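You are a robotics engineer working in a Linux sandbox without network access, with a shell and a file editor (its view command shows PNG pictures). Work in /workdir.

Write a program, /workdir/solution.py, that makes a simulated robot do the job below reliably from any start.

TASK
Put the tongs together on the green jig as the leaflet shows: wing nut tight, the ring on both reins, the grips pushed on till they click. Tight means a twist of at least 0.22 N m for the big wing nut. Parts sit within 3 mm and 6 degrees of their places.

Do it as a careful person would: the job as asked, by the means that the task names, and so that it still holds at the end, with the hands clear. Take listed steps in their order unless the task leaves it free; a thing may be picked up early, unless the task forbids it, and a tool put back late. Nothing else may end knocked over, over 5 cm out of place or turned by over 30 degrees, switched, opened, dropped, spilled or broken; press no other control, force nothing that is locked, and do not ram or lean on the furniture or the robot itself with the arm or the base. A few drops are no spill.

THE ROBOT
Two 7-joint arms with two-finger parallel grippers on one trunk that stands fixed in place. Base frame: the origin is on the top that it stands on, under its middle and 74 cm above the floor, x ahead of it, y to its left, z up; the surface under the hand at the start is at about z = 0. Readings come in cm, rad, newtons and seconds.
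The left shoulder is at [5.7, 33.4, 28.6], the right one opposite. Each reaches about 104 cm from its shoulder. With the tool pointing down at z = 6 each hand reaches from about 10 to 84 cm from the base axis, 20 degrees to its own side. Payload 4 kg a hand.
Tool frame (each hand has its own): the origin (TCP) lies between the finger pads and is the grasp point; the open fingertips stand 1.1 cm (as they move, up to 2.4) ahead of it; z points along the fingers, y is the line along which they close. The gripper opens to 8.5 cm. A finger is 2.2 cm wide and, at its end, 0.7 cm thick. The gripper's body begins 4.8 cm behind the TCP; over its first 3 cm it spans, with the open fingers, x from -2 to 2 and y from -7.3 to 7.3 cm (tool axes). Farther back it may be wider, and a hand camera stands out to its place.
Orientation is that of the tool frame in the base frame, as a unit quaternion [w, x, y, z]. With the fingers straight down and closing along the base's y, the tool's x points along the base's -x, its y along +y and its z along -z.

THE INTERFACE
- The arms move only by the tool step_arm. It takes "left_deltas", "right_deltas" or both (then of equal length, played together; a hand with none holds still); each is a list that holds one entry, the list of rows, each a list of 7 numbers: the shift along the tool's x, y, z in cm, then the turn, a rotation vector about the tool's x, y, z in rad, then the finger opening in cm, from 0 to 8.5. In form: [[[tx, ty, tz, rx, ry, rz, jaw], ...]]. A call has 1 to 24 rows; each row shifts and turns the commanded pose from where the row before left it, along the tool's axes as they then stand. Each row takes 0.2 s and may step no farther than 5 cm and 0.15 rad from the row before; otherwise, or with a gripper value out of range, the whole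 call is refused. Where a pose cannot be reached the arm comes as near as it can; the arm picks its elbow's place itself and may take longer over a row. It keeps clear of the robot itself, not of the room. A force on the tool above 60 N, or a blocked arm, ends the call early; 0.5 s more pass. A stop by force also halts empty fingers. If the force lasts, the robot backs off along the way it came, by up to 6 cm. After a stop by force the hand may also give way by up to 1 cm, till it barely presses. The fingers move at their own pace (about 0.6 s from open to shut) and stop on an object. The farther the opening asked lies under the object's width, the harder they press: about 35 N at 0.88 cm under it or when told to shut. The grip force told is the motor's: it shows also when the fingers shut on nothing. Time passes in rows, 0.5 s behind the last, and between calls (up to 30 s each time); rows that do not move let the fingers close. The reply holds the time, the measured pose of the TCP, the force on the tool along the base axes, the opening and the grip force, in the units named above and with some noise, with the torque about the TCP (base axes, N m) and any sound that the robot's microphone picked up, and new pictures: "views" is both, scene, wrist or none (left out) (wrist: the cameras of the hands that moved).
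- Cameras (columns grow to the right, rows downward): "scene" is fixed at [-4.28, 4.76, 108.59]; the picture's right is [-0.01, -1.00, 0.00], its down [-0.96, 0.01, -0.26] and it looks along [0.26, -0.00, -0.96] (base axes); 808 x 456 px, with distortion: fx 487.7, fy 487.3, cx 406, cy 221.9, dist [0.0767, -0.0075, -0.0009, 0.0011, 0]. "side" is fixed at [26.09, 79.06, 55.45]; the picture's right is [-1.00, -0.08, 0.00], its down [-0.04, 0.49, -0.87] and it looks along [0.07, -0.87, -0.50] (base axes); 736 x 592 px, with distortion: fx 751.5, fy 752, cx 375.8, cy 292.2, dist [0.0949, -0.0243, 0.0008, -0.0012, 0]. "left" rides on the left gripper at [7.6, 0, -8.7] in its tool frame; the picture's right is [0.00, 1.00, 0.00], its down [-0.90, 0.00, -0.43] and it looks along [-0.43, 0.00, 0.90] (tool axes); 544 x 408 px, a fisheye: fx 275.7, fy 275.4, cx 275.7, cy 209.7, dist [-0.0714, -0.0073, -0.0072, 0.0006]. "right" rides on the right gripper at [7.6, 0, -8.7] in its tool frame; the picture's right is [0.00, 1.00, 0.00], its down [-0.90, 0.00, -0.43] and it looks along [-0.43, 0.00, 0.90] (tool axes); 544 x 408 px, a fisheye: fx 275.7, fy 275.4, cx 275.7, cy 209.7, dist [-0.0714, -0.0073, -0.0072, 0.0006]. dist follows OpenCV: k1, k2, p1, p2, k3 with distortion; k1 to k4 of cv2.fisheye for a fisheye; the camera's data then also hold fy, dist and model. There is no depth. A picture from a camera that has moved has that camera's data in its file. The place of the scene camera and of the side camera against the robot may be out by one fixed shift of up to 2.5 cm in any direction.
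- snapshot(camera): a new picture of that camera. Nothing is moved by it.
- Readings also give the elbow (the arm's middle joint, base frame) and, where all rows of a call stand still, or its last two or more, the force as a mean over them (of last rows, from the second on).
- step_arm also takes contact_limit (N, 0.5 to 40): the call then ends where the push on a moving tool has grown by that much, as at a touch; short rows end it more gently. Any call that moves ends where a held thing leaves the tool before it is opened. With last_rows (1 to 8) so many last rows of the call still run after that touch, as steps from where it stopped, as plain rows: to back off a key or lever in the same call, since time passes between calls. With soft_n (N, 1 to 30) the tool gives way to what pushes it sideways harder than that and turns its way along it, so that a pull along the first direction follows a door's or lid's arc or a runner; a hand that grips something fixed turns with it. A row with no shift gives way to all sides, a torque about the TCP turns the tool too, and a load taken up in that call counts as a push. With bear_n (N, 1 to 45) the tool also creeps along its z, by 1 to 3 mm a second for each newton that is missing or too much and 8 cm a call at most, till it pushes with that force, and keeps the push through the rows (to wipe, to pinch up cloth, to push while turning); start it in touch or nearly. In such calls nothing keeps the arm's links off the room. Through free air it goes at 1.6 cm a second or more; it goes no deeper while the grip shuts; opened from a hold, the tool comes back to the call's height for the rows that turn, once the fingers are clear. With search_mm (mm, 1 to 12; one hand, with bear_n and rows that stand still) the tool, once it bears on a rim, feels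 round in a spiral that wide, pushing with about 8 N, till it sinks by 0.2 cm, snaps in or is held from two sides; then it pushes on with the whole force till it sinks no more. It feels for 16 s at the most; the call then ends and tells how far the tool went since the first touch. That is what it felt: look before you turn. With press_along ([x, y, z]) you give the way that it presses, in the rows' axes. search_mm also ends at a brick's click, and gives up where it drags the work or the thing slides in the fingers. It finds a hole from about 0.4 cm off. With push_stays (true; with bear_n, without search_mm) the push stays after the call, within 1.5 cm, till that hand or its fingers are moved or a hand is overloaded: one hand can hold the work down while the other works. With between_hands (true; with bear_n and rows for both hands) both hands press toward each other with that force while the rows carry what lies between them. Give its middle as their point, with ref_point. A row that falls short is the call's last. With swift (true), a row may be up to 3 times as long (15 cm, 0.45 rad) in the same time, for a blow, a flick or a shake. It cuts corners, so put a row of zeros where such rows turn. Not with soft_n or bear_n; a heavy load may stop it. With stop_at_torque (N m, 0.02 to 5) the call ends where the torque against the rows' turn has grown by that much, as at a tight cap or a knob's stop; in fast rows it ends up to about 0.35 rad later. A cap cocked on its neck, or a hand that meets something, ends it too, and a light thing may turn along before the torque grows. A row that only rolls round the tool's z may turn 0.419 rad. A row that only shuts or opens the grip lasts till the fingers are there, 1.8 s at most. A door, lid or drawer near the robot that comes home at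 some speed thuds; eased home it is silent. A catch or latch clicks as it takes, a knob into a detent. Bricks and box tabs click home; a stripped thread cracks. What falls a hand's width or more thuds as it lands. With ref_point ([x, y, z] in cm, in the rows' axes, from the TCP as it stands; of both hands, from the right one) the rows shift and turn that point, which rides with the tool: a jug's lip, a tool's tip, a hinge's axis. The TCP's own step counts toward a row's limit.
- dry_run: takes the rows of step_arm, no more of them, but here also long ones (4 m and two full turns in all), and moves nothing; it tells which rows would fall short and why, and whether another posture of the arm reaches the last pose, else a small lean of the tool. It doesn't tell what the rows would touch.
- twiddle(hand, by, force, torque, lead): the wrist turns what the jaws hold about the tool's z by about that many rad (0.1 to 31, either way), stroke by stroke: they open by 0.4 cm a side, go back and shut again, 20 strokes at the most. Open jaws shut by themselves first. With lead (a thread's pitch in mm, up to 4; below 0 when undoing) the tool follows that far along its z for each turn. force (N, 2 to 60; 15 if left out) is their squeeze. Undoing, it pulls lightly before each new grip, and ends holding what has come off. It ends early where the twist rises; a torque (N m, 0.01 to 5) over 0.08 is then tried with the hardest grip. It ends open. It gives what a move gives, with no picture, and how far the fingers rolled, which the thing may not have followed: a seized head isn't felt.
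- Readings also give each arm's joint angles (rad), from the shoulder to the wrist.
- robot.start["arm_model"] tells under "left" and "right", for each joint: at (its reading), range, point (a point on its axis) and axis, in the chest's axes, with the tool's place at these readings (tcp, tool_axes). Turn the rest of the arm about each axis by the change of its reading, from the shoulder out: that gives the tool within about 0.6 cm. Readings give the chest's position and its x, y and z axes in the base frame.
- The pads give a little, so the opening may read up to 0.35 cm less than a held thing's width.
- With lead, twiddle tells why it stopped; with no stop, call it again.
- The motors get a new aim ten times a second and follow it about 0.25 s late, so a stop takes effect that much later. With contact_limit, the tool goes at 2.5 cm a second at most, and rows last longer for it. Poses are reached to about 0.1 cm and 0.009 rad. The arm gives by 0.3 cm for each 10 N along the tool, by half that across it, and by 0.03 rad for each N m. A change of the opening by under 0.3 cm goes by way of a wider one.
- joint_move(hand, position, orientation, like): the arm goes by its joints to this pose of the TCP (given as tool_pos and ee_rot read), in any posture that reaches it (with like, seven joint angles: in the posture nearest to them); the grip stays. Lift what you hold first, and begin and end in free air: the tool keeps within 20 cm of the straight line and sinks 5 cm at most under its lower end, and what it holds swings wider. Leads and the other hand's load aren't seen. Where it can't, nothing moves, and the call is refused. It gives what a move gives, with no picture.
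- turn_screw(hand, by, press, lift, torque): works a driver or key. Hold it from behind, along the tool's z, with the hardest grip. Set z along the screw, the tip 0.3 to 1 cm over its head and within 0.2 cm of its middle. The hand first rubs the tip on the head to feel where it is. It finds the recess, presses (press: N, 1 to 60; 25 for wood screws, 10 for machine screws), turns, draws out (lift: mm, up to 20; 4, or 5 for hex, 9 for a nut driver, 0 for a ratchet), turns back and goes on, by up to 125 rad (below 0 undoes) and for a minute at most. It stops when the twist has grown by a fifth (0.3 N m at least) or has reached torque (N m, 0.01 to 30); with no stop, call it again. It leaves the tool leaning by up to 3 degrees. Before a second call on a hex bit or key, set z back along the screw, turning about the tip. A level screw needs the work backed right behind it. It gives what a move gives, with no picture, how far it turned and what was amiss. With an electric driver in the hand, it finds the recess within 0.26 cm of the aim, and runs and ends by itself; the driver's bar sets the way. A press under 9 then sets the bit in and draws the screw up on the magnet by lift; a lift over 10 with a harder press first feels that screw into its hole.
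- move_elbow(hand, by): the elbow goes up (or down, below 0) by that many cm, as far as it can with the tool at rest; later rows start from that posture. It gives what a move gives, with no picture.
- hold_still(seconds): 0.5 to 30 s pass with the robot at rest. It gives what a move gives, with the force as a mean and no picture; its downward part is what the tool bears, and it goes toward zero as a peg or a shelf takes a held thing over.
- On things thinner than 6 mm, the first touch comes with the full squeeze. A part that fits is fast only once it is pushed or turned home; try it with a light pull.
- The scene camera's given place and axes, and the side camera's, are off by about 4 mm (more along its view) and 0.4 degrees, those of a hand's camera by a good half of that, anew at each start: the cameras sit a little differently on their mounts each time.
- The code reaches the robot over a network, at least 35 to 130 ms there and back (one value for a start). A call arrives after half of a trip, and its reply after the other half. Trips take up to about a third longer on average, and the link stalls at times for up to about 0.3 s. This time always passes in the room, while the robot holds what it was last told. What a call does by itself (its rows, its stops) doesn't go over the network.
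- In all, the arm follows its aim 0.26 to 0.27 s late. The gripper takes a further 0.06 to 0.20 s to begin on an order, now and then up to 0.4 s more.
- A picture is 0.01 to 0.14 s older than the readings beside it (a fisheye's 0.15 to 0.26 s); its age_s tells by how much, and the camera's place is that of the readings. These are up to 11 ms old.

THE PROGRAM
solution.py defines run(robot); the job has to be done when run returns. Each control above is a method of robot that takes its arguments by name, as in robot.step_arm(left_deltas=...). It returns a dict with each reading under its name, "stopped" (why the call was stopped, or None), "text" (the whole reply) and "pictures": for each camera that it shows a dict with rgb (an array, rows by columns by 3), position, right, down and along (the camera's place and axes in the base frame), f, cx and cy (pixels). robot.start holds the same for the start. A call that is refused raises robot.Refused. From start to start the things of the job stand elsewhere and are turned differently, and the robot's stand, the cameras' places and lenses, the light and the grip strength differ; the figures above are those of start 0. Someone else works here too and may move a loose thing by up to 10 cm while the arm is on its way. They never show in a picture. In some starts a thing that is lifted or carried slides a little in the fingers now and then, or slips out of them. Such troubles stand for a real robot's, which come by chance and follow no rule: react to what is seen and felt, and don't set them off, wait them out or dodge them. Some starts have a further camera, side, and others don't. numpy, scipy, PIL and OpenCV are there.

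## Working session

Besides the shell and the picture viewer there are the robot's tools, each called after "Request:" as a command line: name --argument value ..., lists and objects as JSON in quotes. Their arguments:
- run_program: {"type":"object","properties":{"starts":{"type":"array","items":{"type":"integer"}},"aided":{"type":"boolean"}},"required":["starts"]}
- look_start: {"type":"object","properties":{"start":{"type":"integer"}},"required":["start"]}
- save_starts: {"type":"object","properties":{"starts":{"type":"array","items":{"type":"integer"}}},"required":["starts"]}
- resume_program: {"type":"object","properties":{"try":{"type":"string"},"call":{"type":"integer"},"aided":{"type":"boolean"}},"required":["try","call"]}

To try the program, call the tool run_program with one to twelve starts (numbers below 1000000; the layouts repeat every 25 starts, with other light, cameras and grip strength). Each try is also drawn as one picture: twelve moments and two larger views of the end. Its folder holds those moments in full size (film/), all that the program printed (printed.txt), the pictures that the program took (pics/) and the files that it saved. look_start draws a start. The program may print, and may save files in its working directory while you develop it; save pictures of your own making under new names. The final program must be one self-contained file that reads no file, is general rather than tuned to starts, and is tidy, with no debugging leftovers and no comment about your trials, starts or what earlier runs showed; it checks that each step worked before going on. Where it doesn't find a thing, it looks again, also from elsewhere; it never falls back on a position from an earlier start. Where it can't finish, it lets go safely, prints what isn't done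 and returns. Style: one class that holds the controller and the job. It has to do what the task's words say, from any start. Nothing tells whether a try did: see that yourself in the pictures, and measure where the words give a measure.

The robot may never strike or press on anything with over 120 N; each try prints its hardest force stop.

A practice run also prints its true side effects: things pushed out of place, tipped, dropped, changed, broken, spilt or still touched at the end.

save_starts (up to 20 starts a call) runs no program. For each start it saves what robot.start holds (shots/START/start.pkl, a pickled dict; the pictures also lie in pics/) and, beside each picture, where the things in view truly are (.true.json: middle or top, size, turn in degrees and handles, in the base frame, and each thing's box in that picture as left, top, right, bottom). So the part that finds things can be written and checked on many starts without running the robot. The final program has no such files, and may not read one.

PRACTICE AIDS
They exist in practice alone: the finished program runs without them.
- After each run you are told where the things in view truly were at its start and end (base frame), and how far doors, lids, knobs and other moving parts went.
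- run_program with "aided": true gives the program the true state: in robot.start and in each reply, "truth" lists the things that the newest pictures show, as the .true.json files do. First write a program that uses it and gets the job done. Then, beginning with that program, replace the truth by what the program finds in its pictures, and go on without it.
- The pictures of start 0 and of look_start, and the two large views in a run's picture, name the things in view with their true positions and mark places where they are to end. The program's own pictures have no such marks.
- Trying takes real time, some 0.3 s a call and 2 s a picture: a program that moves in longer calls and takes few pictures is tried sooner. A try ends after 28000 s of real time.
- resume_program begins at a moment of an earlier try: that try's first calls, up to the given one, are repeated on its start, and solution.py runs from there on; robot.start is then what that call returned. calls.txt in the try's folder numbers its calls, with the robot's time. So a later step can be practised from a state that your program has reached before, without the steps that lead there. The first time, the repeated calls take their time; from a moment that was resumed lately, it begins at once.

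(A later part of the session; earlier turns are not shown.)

```bash
cd /workdir; ls; wc -l src/*; cat dev/build.sh; cat src/a_head.py src/a_tables.py
```

```text
__pycache__
dev
pics
runs
shots
solution.py
src
start0
  371 src/a_head.py
  111 src/a_tables.py
  203 src/b_arm.py
  295 src/c_see.py
  142 src/d_plan.py
  280 src/e_job.py
    1 src/order
 1403 total
#!/bin/bash
# build.sh [final] | [RUN CALL [experiment.py]] | [- - experiment.py]
cd /workdir/src; cat $(cat order) > ../solution.py
if [ "$1" != final ]; then
  echo; echo "_RESUME = '$1', '$2'" >> ../solution.py; cat ../dev/debug.py >> ../solution.py; [ -n "$3" ] && cat "$3" >> ../solution.py
fi
python3 -m py_compile ../solution.py && wc -l ../solution.py
"""Put the tongs together on the green jig.

Lengths are in cm, angles in rad, forces in N. Poses are 4 x 4 matrices. The jig's frame has its origin
on the table under the bolt's pocket and its x axis along the reins.
"""
from collections import namedtuple
from functools import lru_cache
from itertools import chain, islice, product
from operator import attrgetter
from types import SimpleNamespace as Record

import cv2
import numpy as np
from numpy.linalg import inv, norm
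from scipy.ndimage import distance_transform_edt
from scipy.optimize import least_squares
from scipy.spatial import ConvexHull
from scipy.spatial.transform import Rotation

PI = np.pi
DEGREE = PI / 180
UP = np.array([0.0, 0.0, 1.0])
FLIP = np.diag([-1.0, 1.0, -1.0, 1.0])

# Mean and spread of log(red / green), log(green / blue) and log(brightness), relative to the table.
COLOURS = {
    "table": ((0.0, 0.0, -0.1), (0.035, 0.06, 0.3)),
    "green": ((-0.58, -0.1, -0.45), (0.12, 0.08, 0.42)),
    "brown": ((0.13, 0.05, -0.5), (0.045, 0.08, 0.3)),
    "orange": ((0.29, 0.26, -0.35), (0.08, 0.13, 0.35)),
    "brass": ((0.08, 0.58, -0.3), (0.07, 0.24, 0.45)),
    "steel": ((-0.13, -0.27, -0.1), (0.05, 0.09, 0.4)),
    "black": ((-0.11, -0.26, -0.95), (0.07, 0.11, 0.33)),
    "paper": ((-0.14, -0.23, 0.4), (0.03, 0.05, 0.22)),
}


# ---------------------------------------------------------------------------------------------- geometry

def pose(position=(0, 0, 0), turn=(0, 0, 0)):
    """A pose from a position and a rotation vector."""
    matrix = np.eye(4)
    matrix[:3, :3] = cv2.Rodrigues(np.array(turn, float))[0]
    matrix[:3, 3] = position
    return matrix


def level(position, yaw=0.0):
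    return pose(position, yaw * UP)


def raised(frame, height):
    return pose(height * UP) @ frame


def moved(frame, points):
    return points @ frame[:3, :3].T + frame[:3, 3]


def turn_of(frame):
    return Rotation.from_matrix(frame[:3, :3]).as_rotvec()


def apart(first, second):
    """The distance and the angle between two poses."""
    return norm(first[:3, 3] - second[:3, 3]), norm(turn_of(inv(first) @ second))


def box(x0, x1, y0, y1, z0, z1):
    return np.array(list(product((x0, x1), (y0, y1), (z0, z1))), float)


def lathe(profile, at=(0, 0), sides=20):
    """Corners of an upright turned body; the profile lists heights and radii (across the flats)."""
    angles = (np.arange(sides) + 0.5) * 2 * PI / sides
    unit = np.c_[np.cos(angles), np.sin(angles)] / np.cos(PI / sides)
    return np.array([[*(at + radius * way), height] for height, radius in profile for way in unit])


def rod(*sections, sides=8):
    """Corners of a bar that runs along x through sections (x, y, z, radius)."""
    return np.vstack([lathe([(x, radius)], (y, z), sides)[:, [2, 0, 1]] for x, y, z, radius in sections])


def extruded(section, half, axis):
    return np.vstack([np.insert(np.array(section, float), axis, side, axis=1) for side in (-half, half)])


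def shape(pieces, spacing=0.3, yaws=(0, 2 * PI), cell=0.25):
    """A thing made of convex pieces (corners, colour), with points along its edges.

    A piece of colour "any" is traced by its edges alone; one without a colour only takes up room.
    The thing is looked for on a grid of this cell size, within this range of yaws.
    """
    solids, edges, colours = [], [], []
    for corners, colour in pieces:
        hull = ConvexHull(corners)
        low, high = corners.min(0), corners.max(0)
        planes = np.vstack([hull.equations, np.c_[np.eye(3), -high], np.c_[-np.eye(3), low]])
        solids.append(Record(planes=np.unique(planes.round(5), axis=0), colour=colour,
                             centre=(low + high) / 2, radius=norm(high - low) / 2))
        for face, corner in product(range(len(hull.simplices)), range(3)):
            other = hull.neighbors[face, corner]
            normals = hull.equations[[face, other], :3]
            if other > face and normals[0] @ normals[1] < 0.9995:
                a, b = corners[np.delete(hull.simplices[face], corner)]
                count = int(norm(b - a) / spacing) + 1
                edges += [[a + (b - a) * (k + 0.5) / count, (b - a) / count, *normals] for k in range(count)]
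                colours += [colour or ""] * count
    edges = np.array(edges)
    return Record(solids=solids, points=edges[:, 0], steps=edges[:, 1], normals=edges[:, 2:],
                  colours=np.array(colours), radius=norm(edges[:, 0], axis=1).max(),
                  low=edges[:, 0].min(0), high=edges[:, 0].max(0), yaws=yaws, cell=cell)


def fingertip(opening):
    """How far the fingertips stand ahead of the TCP."""
    return 1.1 + 0.92 * (np.sqrt(5.715 ** 2 - (opening / 2 - 0.49) ** 2) - 4.3)


@lru_cache(None)
def hand_shape(opening):
    gap, end = opening / 2, fingertip(opening)
    pad = [(gap, end), (gap + 0.7, end), (gap + 1.0, end - 0.8), (gap + 1.0, end - 3.8), (gap, end - 3.8)]
    swing = 0.6 - np.arcsin((gap - 0.49) / 5.715)
    y, z = 3.06 + 3.17 * np.cos(swing), -8.35 + 3.17 * np.sin(swing)
    links = [(gap + 0.1, end - 4.1), (gap + 0.8, end - 3.7), (gap + 2.8, end - 4.4), (gap + 3.1, end - 5.2),
             (y + 0.7, z + 0.3), (y + 0.5, z - 0.6), (3.0, -9.2), (0.6, -8.0)]
    pieces = [extruded(section, half, 0) * (1, side, 1)
              for section, half in ((pad, 1.1), (links, 1.95)) for side in (-1, 1)]
    pieces += [box(-2, 2, -3.6, 3.6, -9, -4.9), lathe([(-6.2, 2.0), (-8.0, 3.8), (-11.0, 4.5), (-31.0, 4.6)], sides=8),
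               box(4, 9.8, -1.7, 1.7, -12.5, -7.4), box(-7, -3, -2, 2, -14, -8.5), box(3, 8.4, -4.7, 4.7, -16, -12.5)]
    return shape([(corners, None) for corners in pieces], spacing=0.5)


def tong_half(side):
    rein = [(1.3, -0.55, -0.55, 0.45), (2.7, -1.1, -0.38, 0.56), (4.9, -1.73, 0, 0.55), (8.3, -2.32, 0, 0.5),
            (19.75, -2.32, 0, 0.44)]
    pieces = [(lathe([(-0.97, 1.65), (-0.13, 1.65)]), "steel"), (lathe([(-0.97, 0.55), (-0.13, 0.55)]), "any"),
              (box(-7.45, -2.2, 0.21, 1.0, -0.97, 0.97), "steel"), (box(-2.4, -1, 0.21, 1.0, -0.97, -0.13), None),
              (rod((19.7, -2.32, 0, 0.33), (23.3, -2.32, 0, 0.31), (23.8, -2.32, 0, 0.15)), "steel")]
    pieces += [(rod(a, b), "steel") for a, b in zip(rein, rein[1:])]
    return shape([(corners * (1, side, side), colour) for corners, colour in pieces], cell=0.35)


def washer(radius, colour):
    return shape([(lathe([(0, radius), (0.23, radius)]), colour), (lathe([(0, 0.54), (0.23, 0.54)]), "any")],
                 yaws=(0, 0))


SHANK = lathe([(0.68, 0.49), (4.15, 0.49), (4.3, 0.38)], sides=16)
WING = extruded([(0.7, 0.25), (1.1, 0.2), (1.75, 0.75), (2.3, 1.5), (2.25, 1.9), (1.9, 2.15), (1.55, 2.0),
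                 (0.7, 0.85)], 0.17, 1)
RING = extruded([(y * a, z * b) for y, z in ((3.25, 0.45), (3.1, 0.8), (2.75, 0.95))
                 for a, b in product((-1, 1), repeat=2)], 0.7, 0)
GRIP = shape([(rod((-3.05, 0, 0, 0.88), (-2.4, 0, 0, 1.1), (3.75, 0, 0, 1.1), (4.25, 0, 0, 0.8)), "orange"),
              (rod((-4.25, 0, 0, 0.9), (-3.05, 0, 0, 0.9), sides=16), "brass")])
SHAPES = {
    "leaflet": shape([(extruded([(-9.65, 0), (-9.4, 0), (5.5, 26.35), (5.25, 26.5)], 21, 0), "paper"),
                      (extruded([(-9.0, 0), (9.65, 0), (5.3, 25.4)], 21, 0), None)],
                     spacing=1.0, yaws=(-0.75 * PI, -0.25 * PI), cell=0.6),
    "jig": shape([(box(-4.95, 15.97, -4.95, 4.95, 0, 0.65), "green"), (box(-2, 2, -2, 2, 0.65, 3.36), "green"),
                  (box(-2, 2, -2, 2, 3.36, 3.85), "steel"), (box(-0.97, 0.97, -0.97, 0.97, 3.8, 3.86), "any"),
                  (box(12.55, 14.5, -3.66, 3.66, 0.65, 4.48), "green")]
                 + [(box(12.55, 14.5, y - 0.4, y + 0.4, 4.4, 5.6), None) for y in (-3.2, -1.4, 1.4, 3.2)]
                 + [(lathe([(0.65, 0.58), (1.15, 0.58)], at, 6), "any") for at in product((-3.7, 10), (-3.82, 3.82))],
                 spacing=0.4, cell=0.5),
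    "rest": shape([(box(-12.5, 12.5, -6, 6, 0, 0.6), None)]
                  + [(box(x - 0.8, x + 0.8, -6, 6, 0.6, top), None) for x, top in ((-11.4, 1.6), (4.1, 2.1), (11.4, 2.1))],
                  spacing=0.5),
    "peg board": shape([(box(-5.5, 5.5, -2.5, 2.5, 0, 0.8), "brown")]
                       + [(lathe([(0.8, 0.7), (2.2, 0.7)], (x, 0), 8), None) for x in (-3, 3)], yaws=(0, PI)),
    "bolt": shape([(box(-0.85, 0.85, -0.85, 0.85, 0, 0.68), "black"), (SHANK, "steel")], spacing=0.2, yaws=(0, PI / 2)),
    "shank": shape([(SHANK.clip((-1, -1, 0.9)), "steel")], spacing=0.2),
    "lower half": tong_half(1),
    "upper half": tong_half(-1),
    "brass washer": washer(1.3, "brass"),
    "steel washer": washer(1.17, "steel"),
    "wing nut": shape([(lathe([(0, 0.9), (1.0, 0.86)]), "steel"), (lathe([(0.9, 0.5), (1.01, 0.5)]), "any"),
                       (WING, "steel"), (WING * (-1, 1, 1), "steel")], spacing=0.2, yaws=(0, PI)),
    "ring": shape([(RING, "black"), (box(-0.7, 0.7, -2.92, 2.92, -0.62, 0.62), "any")], yaws=(0, PI)),
    "first grip": GRIP,
    "second grip": GRIP,
}
TRUNK = shape([(corners, None) for corners in (
    lathe([(0, 4.7), (6.3, 4.7), (9, 3)], sides=12), box(-10, 7.2, -2.4, 2.4, 8.7, 10.4),
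    np.vstack([box(-1, 3, -2, 2, 9, 10), box(-22, -18, -2, 2, 69, 70)]))], spacing=0.8)


def gap_between(first, first_pose, second, second_pose, enough):
    """The distance between two things, up to `enough`; below zero where they overlap."""
    gap = enough
    for a, b, relative in ((first, second, inv(second_pose) @ first_pose),
                           (second, first, inv(first_pose) @ second_pose)):
        points = moved(relative, a.points)
        points = points[((points > b.low - gap) & (points < b.high + gap)).all(1)]
        for solid in b.solids if len(points) else ():
            near = points[((points - solid.centre) ** 2).sum(1) < (solid.radius + gap) ** 2]
            if len(near):
                gap = min(gap, (near @ solid.planes[:, :3].T + solid.planes[:, 3]).max(1).min())
    return gap


def clearance(thing, frame, others):
    """The least distance from a thing to others (shape, pose, margin), less their margins."""
    return min(gap_between(thing, frame, other, place, margin + 3) - margin for other, place, margin in others)


def lowest(thing, frame):
    return (thing.points @ frame[2, :3]).min() + frame[2, 3]


def on_table(thing, frame):
    return raised(frame, -lowest(thing, frame))


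def laid_down(thing, frame, topples):
    """The nearest pose in which a thing rests on the table, upright or toppled to either side in one of these ways."""
    tops = [UP] + [lying[2, :3] * (side, side, 1) for lying in topples for side in (1, -1)]
    top = max((frame[:3, :3] @ top for top in tops), key=lambda top: top[2])
    axis, middle = np.cross(top, UP) + 1e-9 * frame[:3, 0], pose(moved(frame, (thing.low + thing.high) / 2))
    turn = pose(turn=axis / norm(axis) * np.arccos(np.clip(top[2], -1, 1)))
    return on_table(thing, middle @ turn @ inv(middle) @ frame)


def way_up(out, height, step):
    """Shifts, a step apart, on the way that goes sideways by the shift `out` and then up."""
    count = int(norm(out[:3, 3]) / step + 0.9)
    return ([pose(out[:3, 3] * (k + 1) / count) for k in range(count)]
            + [raised(out, rise) for rise in np.arange(step, height + 0.01, step)])


def overhang(tool):
    """A cost for a hand that reaches out over the side of the worktop, where there may be a wall."""
    sideways = moved(tool, hand_shape(8.5).points)[:, 1]
    return max(WORKTOP[0, 1] - sideways.min(), sideways.max() - WORKTOP[1, 1], 0) / 2


def hidden(points, eye, things):
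    """Which points are hidden from the eye by things (shape, pose, margin)."""
    result = np.zeros(len(points), bool)
    for thing, frame, margin in things:
        local, lens = moved(inv(frame), points), moved(inv(frame), eye)
        ways = lens - local
        lengths = (ways ** 2).sum(1)
        for solid in thing.solids:
            normals, offsets = solid.planes[:, :3], solid.planes[:, 3] - margin
            if (normals @ lens + offsets).max() < 0:
                continue
            offset = local - solid.centre
            along = np.clip(-(offset * ways).sum(1) / lengths, 0, 1)
            near = ((offset + along[:, None] * ways) ** 2).sum(1) < (solid.radius + 2 * abs(margin)) ** 2
            near = np.flatnonzero(near & ~result)
            slope = ways[near] @ normals.T + 1e-9
            cross = -(local[near] @ normals.T + offsets) / slope
            result[near] = (np.where(slope < 0, cross, 0).max(1, initial=0)
                            < np.where(slope > 0, cross, 1).min(1, initial=1))
    return result


def plan_view(thing, frame, count=110):
    """Points (position, colour, weight) that a thing covers from above, and points just beside it."""
    cell, size = thing.cell / 2, int(thing.radius / thing.cell) * 2 + 14
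    grid = np.stack(np.meshgrid(*[np.arange(-size, size + 1) * cell] * 2), -1)
    top, bottom = np.full(grid.shape[:2], -99.0), np.full(grid.shape[:2], 99.0)
    colours = np.full(grid.shape[:2], "", "U8")
    for solid in (solid for solid in thing.solids if solid.colour):
        normals = solid.planes[:, :3] @ frame[:3, :3].T + 1e-7 * UP
        heights = -(grid @ normals[:, :2].T + solid.planes[:, 3]) / normals[:, 2]
        high, low = heights[..., normals[:, 2] > 0].min(-1), heights[..., normals[:, 2] < 0].max(-1)
        over = (low < high) & (high > top - 1e-3)
        top[over], colours[over] = high[over], solid.colour
        bottom = np.where(low < high, np.minimum(bottom, low), bottom)
    away, nearest = distance_transform_edt(top == -99, return_indices=True)
    samples, random = [], np.random.default_rng(0)
    areas = {colour: np.sum(colours == colour) for colour in COLOURS if colour in colours}
    for colour, area in areas.items():
        share = np.sqrt(area) / np.sqrt(list(areas.values())).sum()
        beside = (away >= 4) & (away <= 7) & (colours[tuple(nearest)] == colour)
        for region, heights, sign in ((colours == colour, top, 1), (beside, ((top + bottom) / 2)[tuple(nearest)], -1)):
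            region &= heights < 10
            spots = random.permutation(np.c_[grid[region], heights[region]])[:int(count * share) + 1]
            samples += [(spot, colour, sign * share / len(spots)) for spot in spots]
    return samples


# ---------------------------------------------------------------------------------------------- pictures

def project(view, points, camera=None):
    """Pixel positions of points; those out of the lens's field land far outside the picture."""
    local = moved(inv(view.camera if camera is None else camera), points)
    x, y, z = local[..., 0], local[..., 1], local[..., 2]
    off_axis = np.hypot(x, y) + 1e-9
    angle = np.arctan2(off_axis, z)
    if view.fisheye:
        scale = angle * np.polyval([*view.lens[::-1], 1], angle ** 2) / off_axis
        x, y = x * scale, y * scale
    else:
        k1, k2, p1, p2, k3 = view.lens
        x, y = x / np.maximum(z, 0.1), y / np.maximum(z, 0.1)
        square = x * x + y * y
        scale = np.polyval([k3, k2, k1, 1], square)
        x, y = (x * scale + 2 * p1 * x * y + p2 * (square + 2 * x * x),
                y * scale + p1 * (square + 2 * y * y) + 2 * p2 * x * y)
    return np.where(angle[..., None] < 1.1, np.stack([x, y], -1) * view.focal + view.centre, -999.0)


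def in_picture(view, pixels):
    inside = ((pixels > 4) & (pixels < np.array(view.rgb.shape[1::-1]) - 5)).all(-1)
    return inside & (norm(pixels - view.centre, axis=-1) < (255 if view.fisheye else np.inf))


def lookup(image, pixels):
    return cv2.remap(image, pixels.astype(np.float32), None, cv2.INTER_LINEAR)


def colour_shares(rgb, table):
    """For each colour, how likely each pixel is to show it, given the colour of the table."""
    logs = np.log(cv2.GaussianBlur(rgb, (0, 0), 0.6) + 4) - np.log(table + 4)
    tones = np.dstack([logs[..., 0] - logs[..., 1], logs[..., 1] - logs[..., 2], logs.mean(2)])
    odds = {colour: ((1 + (((tones - mean) / spread) ** 2).sum(2) / 8) ** -5.5 / np.prod(spread)).astype(np.float32)
            for colour, (mean, spread) in COLOURS.items()}
    odds["table"] *= 3
    total = sum(odds.values())
    shares = {colour: value / total for colour, value in odds.items()}
    shares["steel"], shares["paper"] = (shares["steel"] + shares["paper"] + 0.5 * shares["black"],
                                        shares["paper"] + 0.5 * shares["steel"])
    return shares


def trace(view, thing, frame, others, reach):
    """Match the visible edges of a thing with edges in the picture, up to `reach` pixels away."""
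    eye = view.camera[:3, 3]
    facing = np.einsum("ijk,ik->ij", thing.normals, moved(inv(frame), eye) - thing.points) > 0
    sharp = (thing.normals[:, 0] * thing.normals[:, 1]).sum(1) < 0.5
    outline = facing[:, 0] != facing[:, 1]
    index = np.flatnonzero((outline | (facing.all(1) & sharp)) & (thing.colours != ""))
    points = moved(frame, thing.points[index])
    seen = in_picture(view, project(view, points)) & ~hidden(points, eye, [(thing, frame, -0.04), *others])
    expected, index = len(index), index[seen]
    if len(index) < 8:
        return None
    local = thing.points[index]
    pixels, ahead, out = (project(view, moved(frame, local + step))
                          for step in (0, thing.steps[index], 0.05 * thing.normals[index].sum(1)))
    length = norm(ahead - pixels, axis=1) + 1e-9
    across = (ahead - pixels)[:, ::-1] * (1, -1) / length[:, None]
    across *= np.where(((out - pixels) * across).sum(1) < 0, -1, 1)[:, None]
    offsets = np.arange(-reach - 2, reach + 2.1, 0.5)
    lines = pixels[:, None] + offsets[:, None] * across[:, None]
    tones, share = lookup(view.tones, lines), np.zeros(lines.shape[:2])
    for colour in set(thing.colours[index]) & set(COLOURS):
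        chosen = thing.colours[index] == colour
        share[chosen] = lookup(view.shares[colour], lines[chosen])
    slope = 0.4 * norm(tones[:, 4:] - tones[:, :-4], axis=2) / (tones[..., 0].mean(1, keepdims=True) + 20)
    before, strength, after = slope[:, 1:-3], slope[:, 2:-2], slope[:, 3:-1]
    contrast = (share[:, :-8] + share[:, 1:-7] - share[:, 7:-1] - share[:, 8:]) / 2
    peaks = strength * (strength >= np.maximum(before, after))
    merit = np.sqrt(peaks) * (0.6 + np.maximum(contrast, -0.3)) * np.exp(-0.5 * (offsets[4:-4] / reach) ** 2)
    best = np.arange(len(index)), merit.argmax(1)
    bend = np.maximum(2 * strength[best] - before[best] - after[best], 1e-6)
    shift = offsets[4:-4][best[1]] + np.clip(0.25 * (after[best] - before[best]) / bend, -0.25, 0.25)
    weight, tolerance = np.minimum(length / 3, 1), max(0.06 * view.focal[0] / norm(eye - frame[:3, 3]), 1)
    match = np.sqrt(np.clip((peaks[best] - 0.03) / 0.1, 0, 1)) * np.exp(-0.5 * (shift / tolerance) ** 2)
    rim = weight * outline[index] * np.isin(thing.colours[index], list(COLOURS))
    inside, outside = (rim @ share @ (np.abs(offsets - side) < 0.6) / (3 * rim.sum() + 1e-9) for side in (-2.5, 2.5))
    return Record(points=local, pixels=pixels + shift[:, None] * across, across=across, seen=len(index) / expected,
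                  weight=np.sqrt(weight) * np.clip((peaks[best] - 0.04) / 0.16, 0, 1),
                  support=np.average(match, weights=weight), inside=inside, outside=outside)


# ---------------------------------------------------------------------------------------------- parts

# A way to grip a part: the fingers close `across` it at a `point`, with their tips `depth` past that point.
# A hold that `mounts` is good enough to put the part in its seat; the others only serve to move it.
# In a `rough` one the part may turn as the fingers shut. The tips may have to reach `under` the part.
# A part too flat for the rounded fingertips is pinched by the pads' corners, with the hand tilted by `pinch`.
Hold = namedtuple("Hold", "point across width depth opening cost mounts rough under pinch",
                  defaults=(True, False, 0.0, 0.0))


def holds(point, angles, width, depth, cost=0.0, **style):
    """Ways to grip a part at a point, closing along these angles (in degrees)."""
    return [Hold(np.array(point), np.array([np.cos(angle), np.sin(angle), 0]), width, depth, round(width + margin, 1),
                 cost + extra, **style)
            for angle in np.multiply(angles, DEGREE) for margin, extra in ((1.5, 0), (0.8, 0.7))]


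def rough_holds(thing, frame):
    """Ways to close the fingers round a piece of a lying part from any side, where it may turn as they shut."""
    ways = []
    for angle, end, spare in product(np.arange(0, PI, 15 * DEGREE), (0, -1, 1), (0, 0.8)):
        heading = inv(frame) @ level((0, 0, 0), angle)
        cloud = moved(inv(heading), thing.points)
        length, bottom = np.ptp(cloud[:, 1]), cloud[:, 2].min() + spare
        middle = cloud[:, 1].min() + length / 2 + end * min(length / 2 - 0.3, 2.5)
        piece = cloud[(np.abs(cloud[:, 1] - middle) < 1.3) & (cloud[:, 2] >= bottom)]
        if len(piece) and np.ptp(piece[:, 0]) < 7.6 and np.ptp(piece[:, 2]) > 0.6 * spare:
            (left, _, _), (right, _, top) = piece.min(0), piece.max(0)
            point = moved(heading, np.array([(left + right) / 2, middle, (bottom + top) / 2]))
            ways.append(Hold(point, heading[:3, 0], 0.3, (top - bottom) / 2, round(right - left + 0.8, 1),
                             3 + abs(end) + spare, mounts=False, rough=True))
    return ways


def part(seat, entry, ways, rests=0.0, holder=None, topples=(), yaws=1, force=4.0, feel=False, short=0.5, drop=0.0):
    """A part: its seat in the jig's frame, the way back from there to where it enters, and its holds.

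    It lies ready at the height `rests`, on its `holder`; `topples` are the turns, in degrees, that it may lie in
    after a fall. It fits at so many `yaws`, is pushed till it meets `force`, may have to `feel` for its hole,
    may seem to end up to `short` of its seat, and may be let go `drop` above it.
    """
    return Record(seat=np.array(seat, float), entry=np.array(entry, float), holds=ways, rests=rests, holder=holder,
                  topples=[pose(turn=np.multiply(turn, DEGREE)) for turn in topples], yaws=yaws, force=force,
                  feel=feel, short=short, drop=drop)


def rein_holds(side):
    return (holds((4.3, 1.56 * side, 0), [90 + 16 * side], 1.16, 0.9)
            + holds((6.6, 2.03 * side, 0), [90 + 10 * side], 1.1, 0.9, 0.8)
            + holds((9.5, 2.32 * side, 0), [90], 1.0, 0.35, 2.5)
            + holds((0, 0, 0.55 * side), [60, 90, 120], 3.3, 0.4, 2.0, mounts=False)
            + holds((-3.4, -0.6 * side, 0), [90], 0.8, 0.8, 3.0, mounts=False)
            + holds((12.5, 2.32 * side, 0), [90], 0.95, 0.6, 3.5, mounts=False))


def washer_holds(width):
    pinches = [holds((0, 0, 0.4), AROUND, width, 0.15, cost, pinch=tilt * DEGREE)
               for tilt, cost in ((52, 1.0), (35, 5.0), (-35, 5.5))]
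    return sum(pinches, holds((0, 0, 0.12), AROUND, width, 0.42, under=0.9))


AROUND = range(0, 180, 30)
NUT_HOLDS = (holds((0, 0, 0.6), [90], 1.75, 0.45) + holds((0, 0, 1.6), [0], 4.6, 0.8, 1.0, mounts=False)
             + [hold for end in (-1.8, 1.8) for hold in holds((end, 0, 1.6), [90], 0.34, 0.6, 1.5, mounts=False)])
RING_HOLDS = (holds((0, 0, 0), [90], 6.6, 0.65) + holds((0, 0, 0), [90], 6.6, 0.15, 1.5)
              + [hold for end in (0, -2, 2)
                 for hold in holds((0, end, 0.6), [0], 1.4, 0.7, abs(end) / 2, mounts=False)])
GRIP_HOLDS = [hold for along in (0, -1.2, 1.6) for depth in (0.75, 0.25)
              for hold in holds((along, 0, 0), [90], 2.2, depth, 0.5 * abs(along) + 2 * (0.75 - depth))]
WASHER = dict(rests=2.2, holder="peg board", topples=[(0, 0, 0)], yaws=12, force=3, feel=True, drop=1.2)
HALF = dict(rests=2.58, topples=[(0, 0, 0), (180, 0, 0)], feel=True)
PARTS = {
    "bolt": part((0, 0, 3.38), (0, 0, 1.8), holds((0, 0, 2.4), AROUND, 0.96, 1.0),
                 topples=[(0, 96, 0)], yaws=4, feel=True, short=0.24),
    "lower half": part((0, 0, 5.08), (0, 0, 4.8), rein_holds(-1), **HALF),
    "brass washer": part((0, 0, 4.95), (0, 0, 3.9), washer_holds(2.6), **WASHER),
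    "upper half": part((0, 0, 5.08), (0, 0, 3.8), rein_holds(1), **HALF),
    "steel washer": part((0, 0, 6.05), (0, 0, 2.8), washer_holds(2.34), **WASHER),
    "wing nut": part((0, 0, 7.2), (0, 0, 1.7), NUT_HOLDS, topples=[(92, 0, 0), (119, 0, 0)], yaws=12, force=3),
    "ring": part((17.1, 0, 5.05), (8.6, 0, 0), RING_HOLDS, rests=0.97, topples=[(0, 90, 0)], yaws=2, force=8),
    "first grip": part((24.08, 2.32, 5.08), (5, 0, 0), GRIP_HOLDS, rests=1.1, force=14),
    "second grip": part((24.08, -2.32, 5.08), (5, 0, 0), GRIP_HOLDS, rests=1.1, force=14),
}
ON_REST = {"lower half": pose((-6.4, -2.2, 2.58)), "upper half": pose((-6.4, 2.2, 2.58))}
NUT_DOWN = 6.3
NUT_TORQUE = 0.45
NUT_STROKES = 9
NUDGES = [(0, 0), (0, 0), (0.15, 0), (-0.15, 0), (0, 0.15), (0, -0.15), (0.2, 0.2), (-0.2, -0.2)]

WORKTOP = np.array([(2.0, -70.0), (76.0, 57.0)])
CAMERA_PLACE = np.array([7.6, 0, -8.65])
SAFE_HEIGHT = 10.0
TILTS = np.array([0, -15, 15, -30, 30, -45, 45, -60, 60]) * DEGREE

# How well a thing's edges and colours must match a picture.
PLAUSIBLE, LIKELY, CERTAIN = 0.44, 0.56, 0.69
UNSEEN = Record(pose=np.eye(4), quality=0.0, seen=0.0)
quality = attrgetter("quality")

# Expected spreads of a pose: shifts along, and turns about, the axes x, y and z.
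FIXED = (0, 0, 0, 0, 0, 0)
ON_TABLE = (1.0, 1.0, 0, 0, 0, 0.3)
ANYHOW = (1.0, 1.0, 0.3, 0.1, 0.1, 0.3)
TUMBLED = (1.0, 1.0, 1.0, 0.3, 0.3, 0.3)
IN_SEAT = (0.3, 0.3, 0.1, 0.03, 0.03, 0.05)
SLID = (0, 0.02, 0.3, 0, 0, 0)
SWUNG = (0, 0.02, 0.3, 0.005, 0.08, 0.02)
HAND_MOUNT = (0.3, 0.3, 0.3, 0.006, 0.006, 0.006)
SCENE_MOUNT = (1.5, 1.5, 1.5, 0.004, 0.004, 0.004)
```

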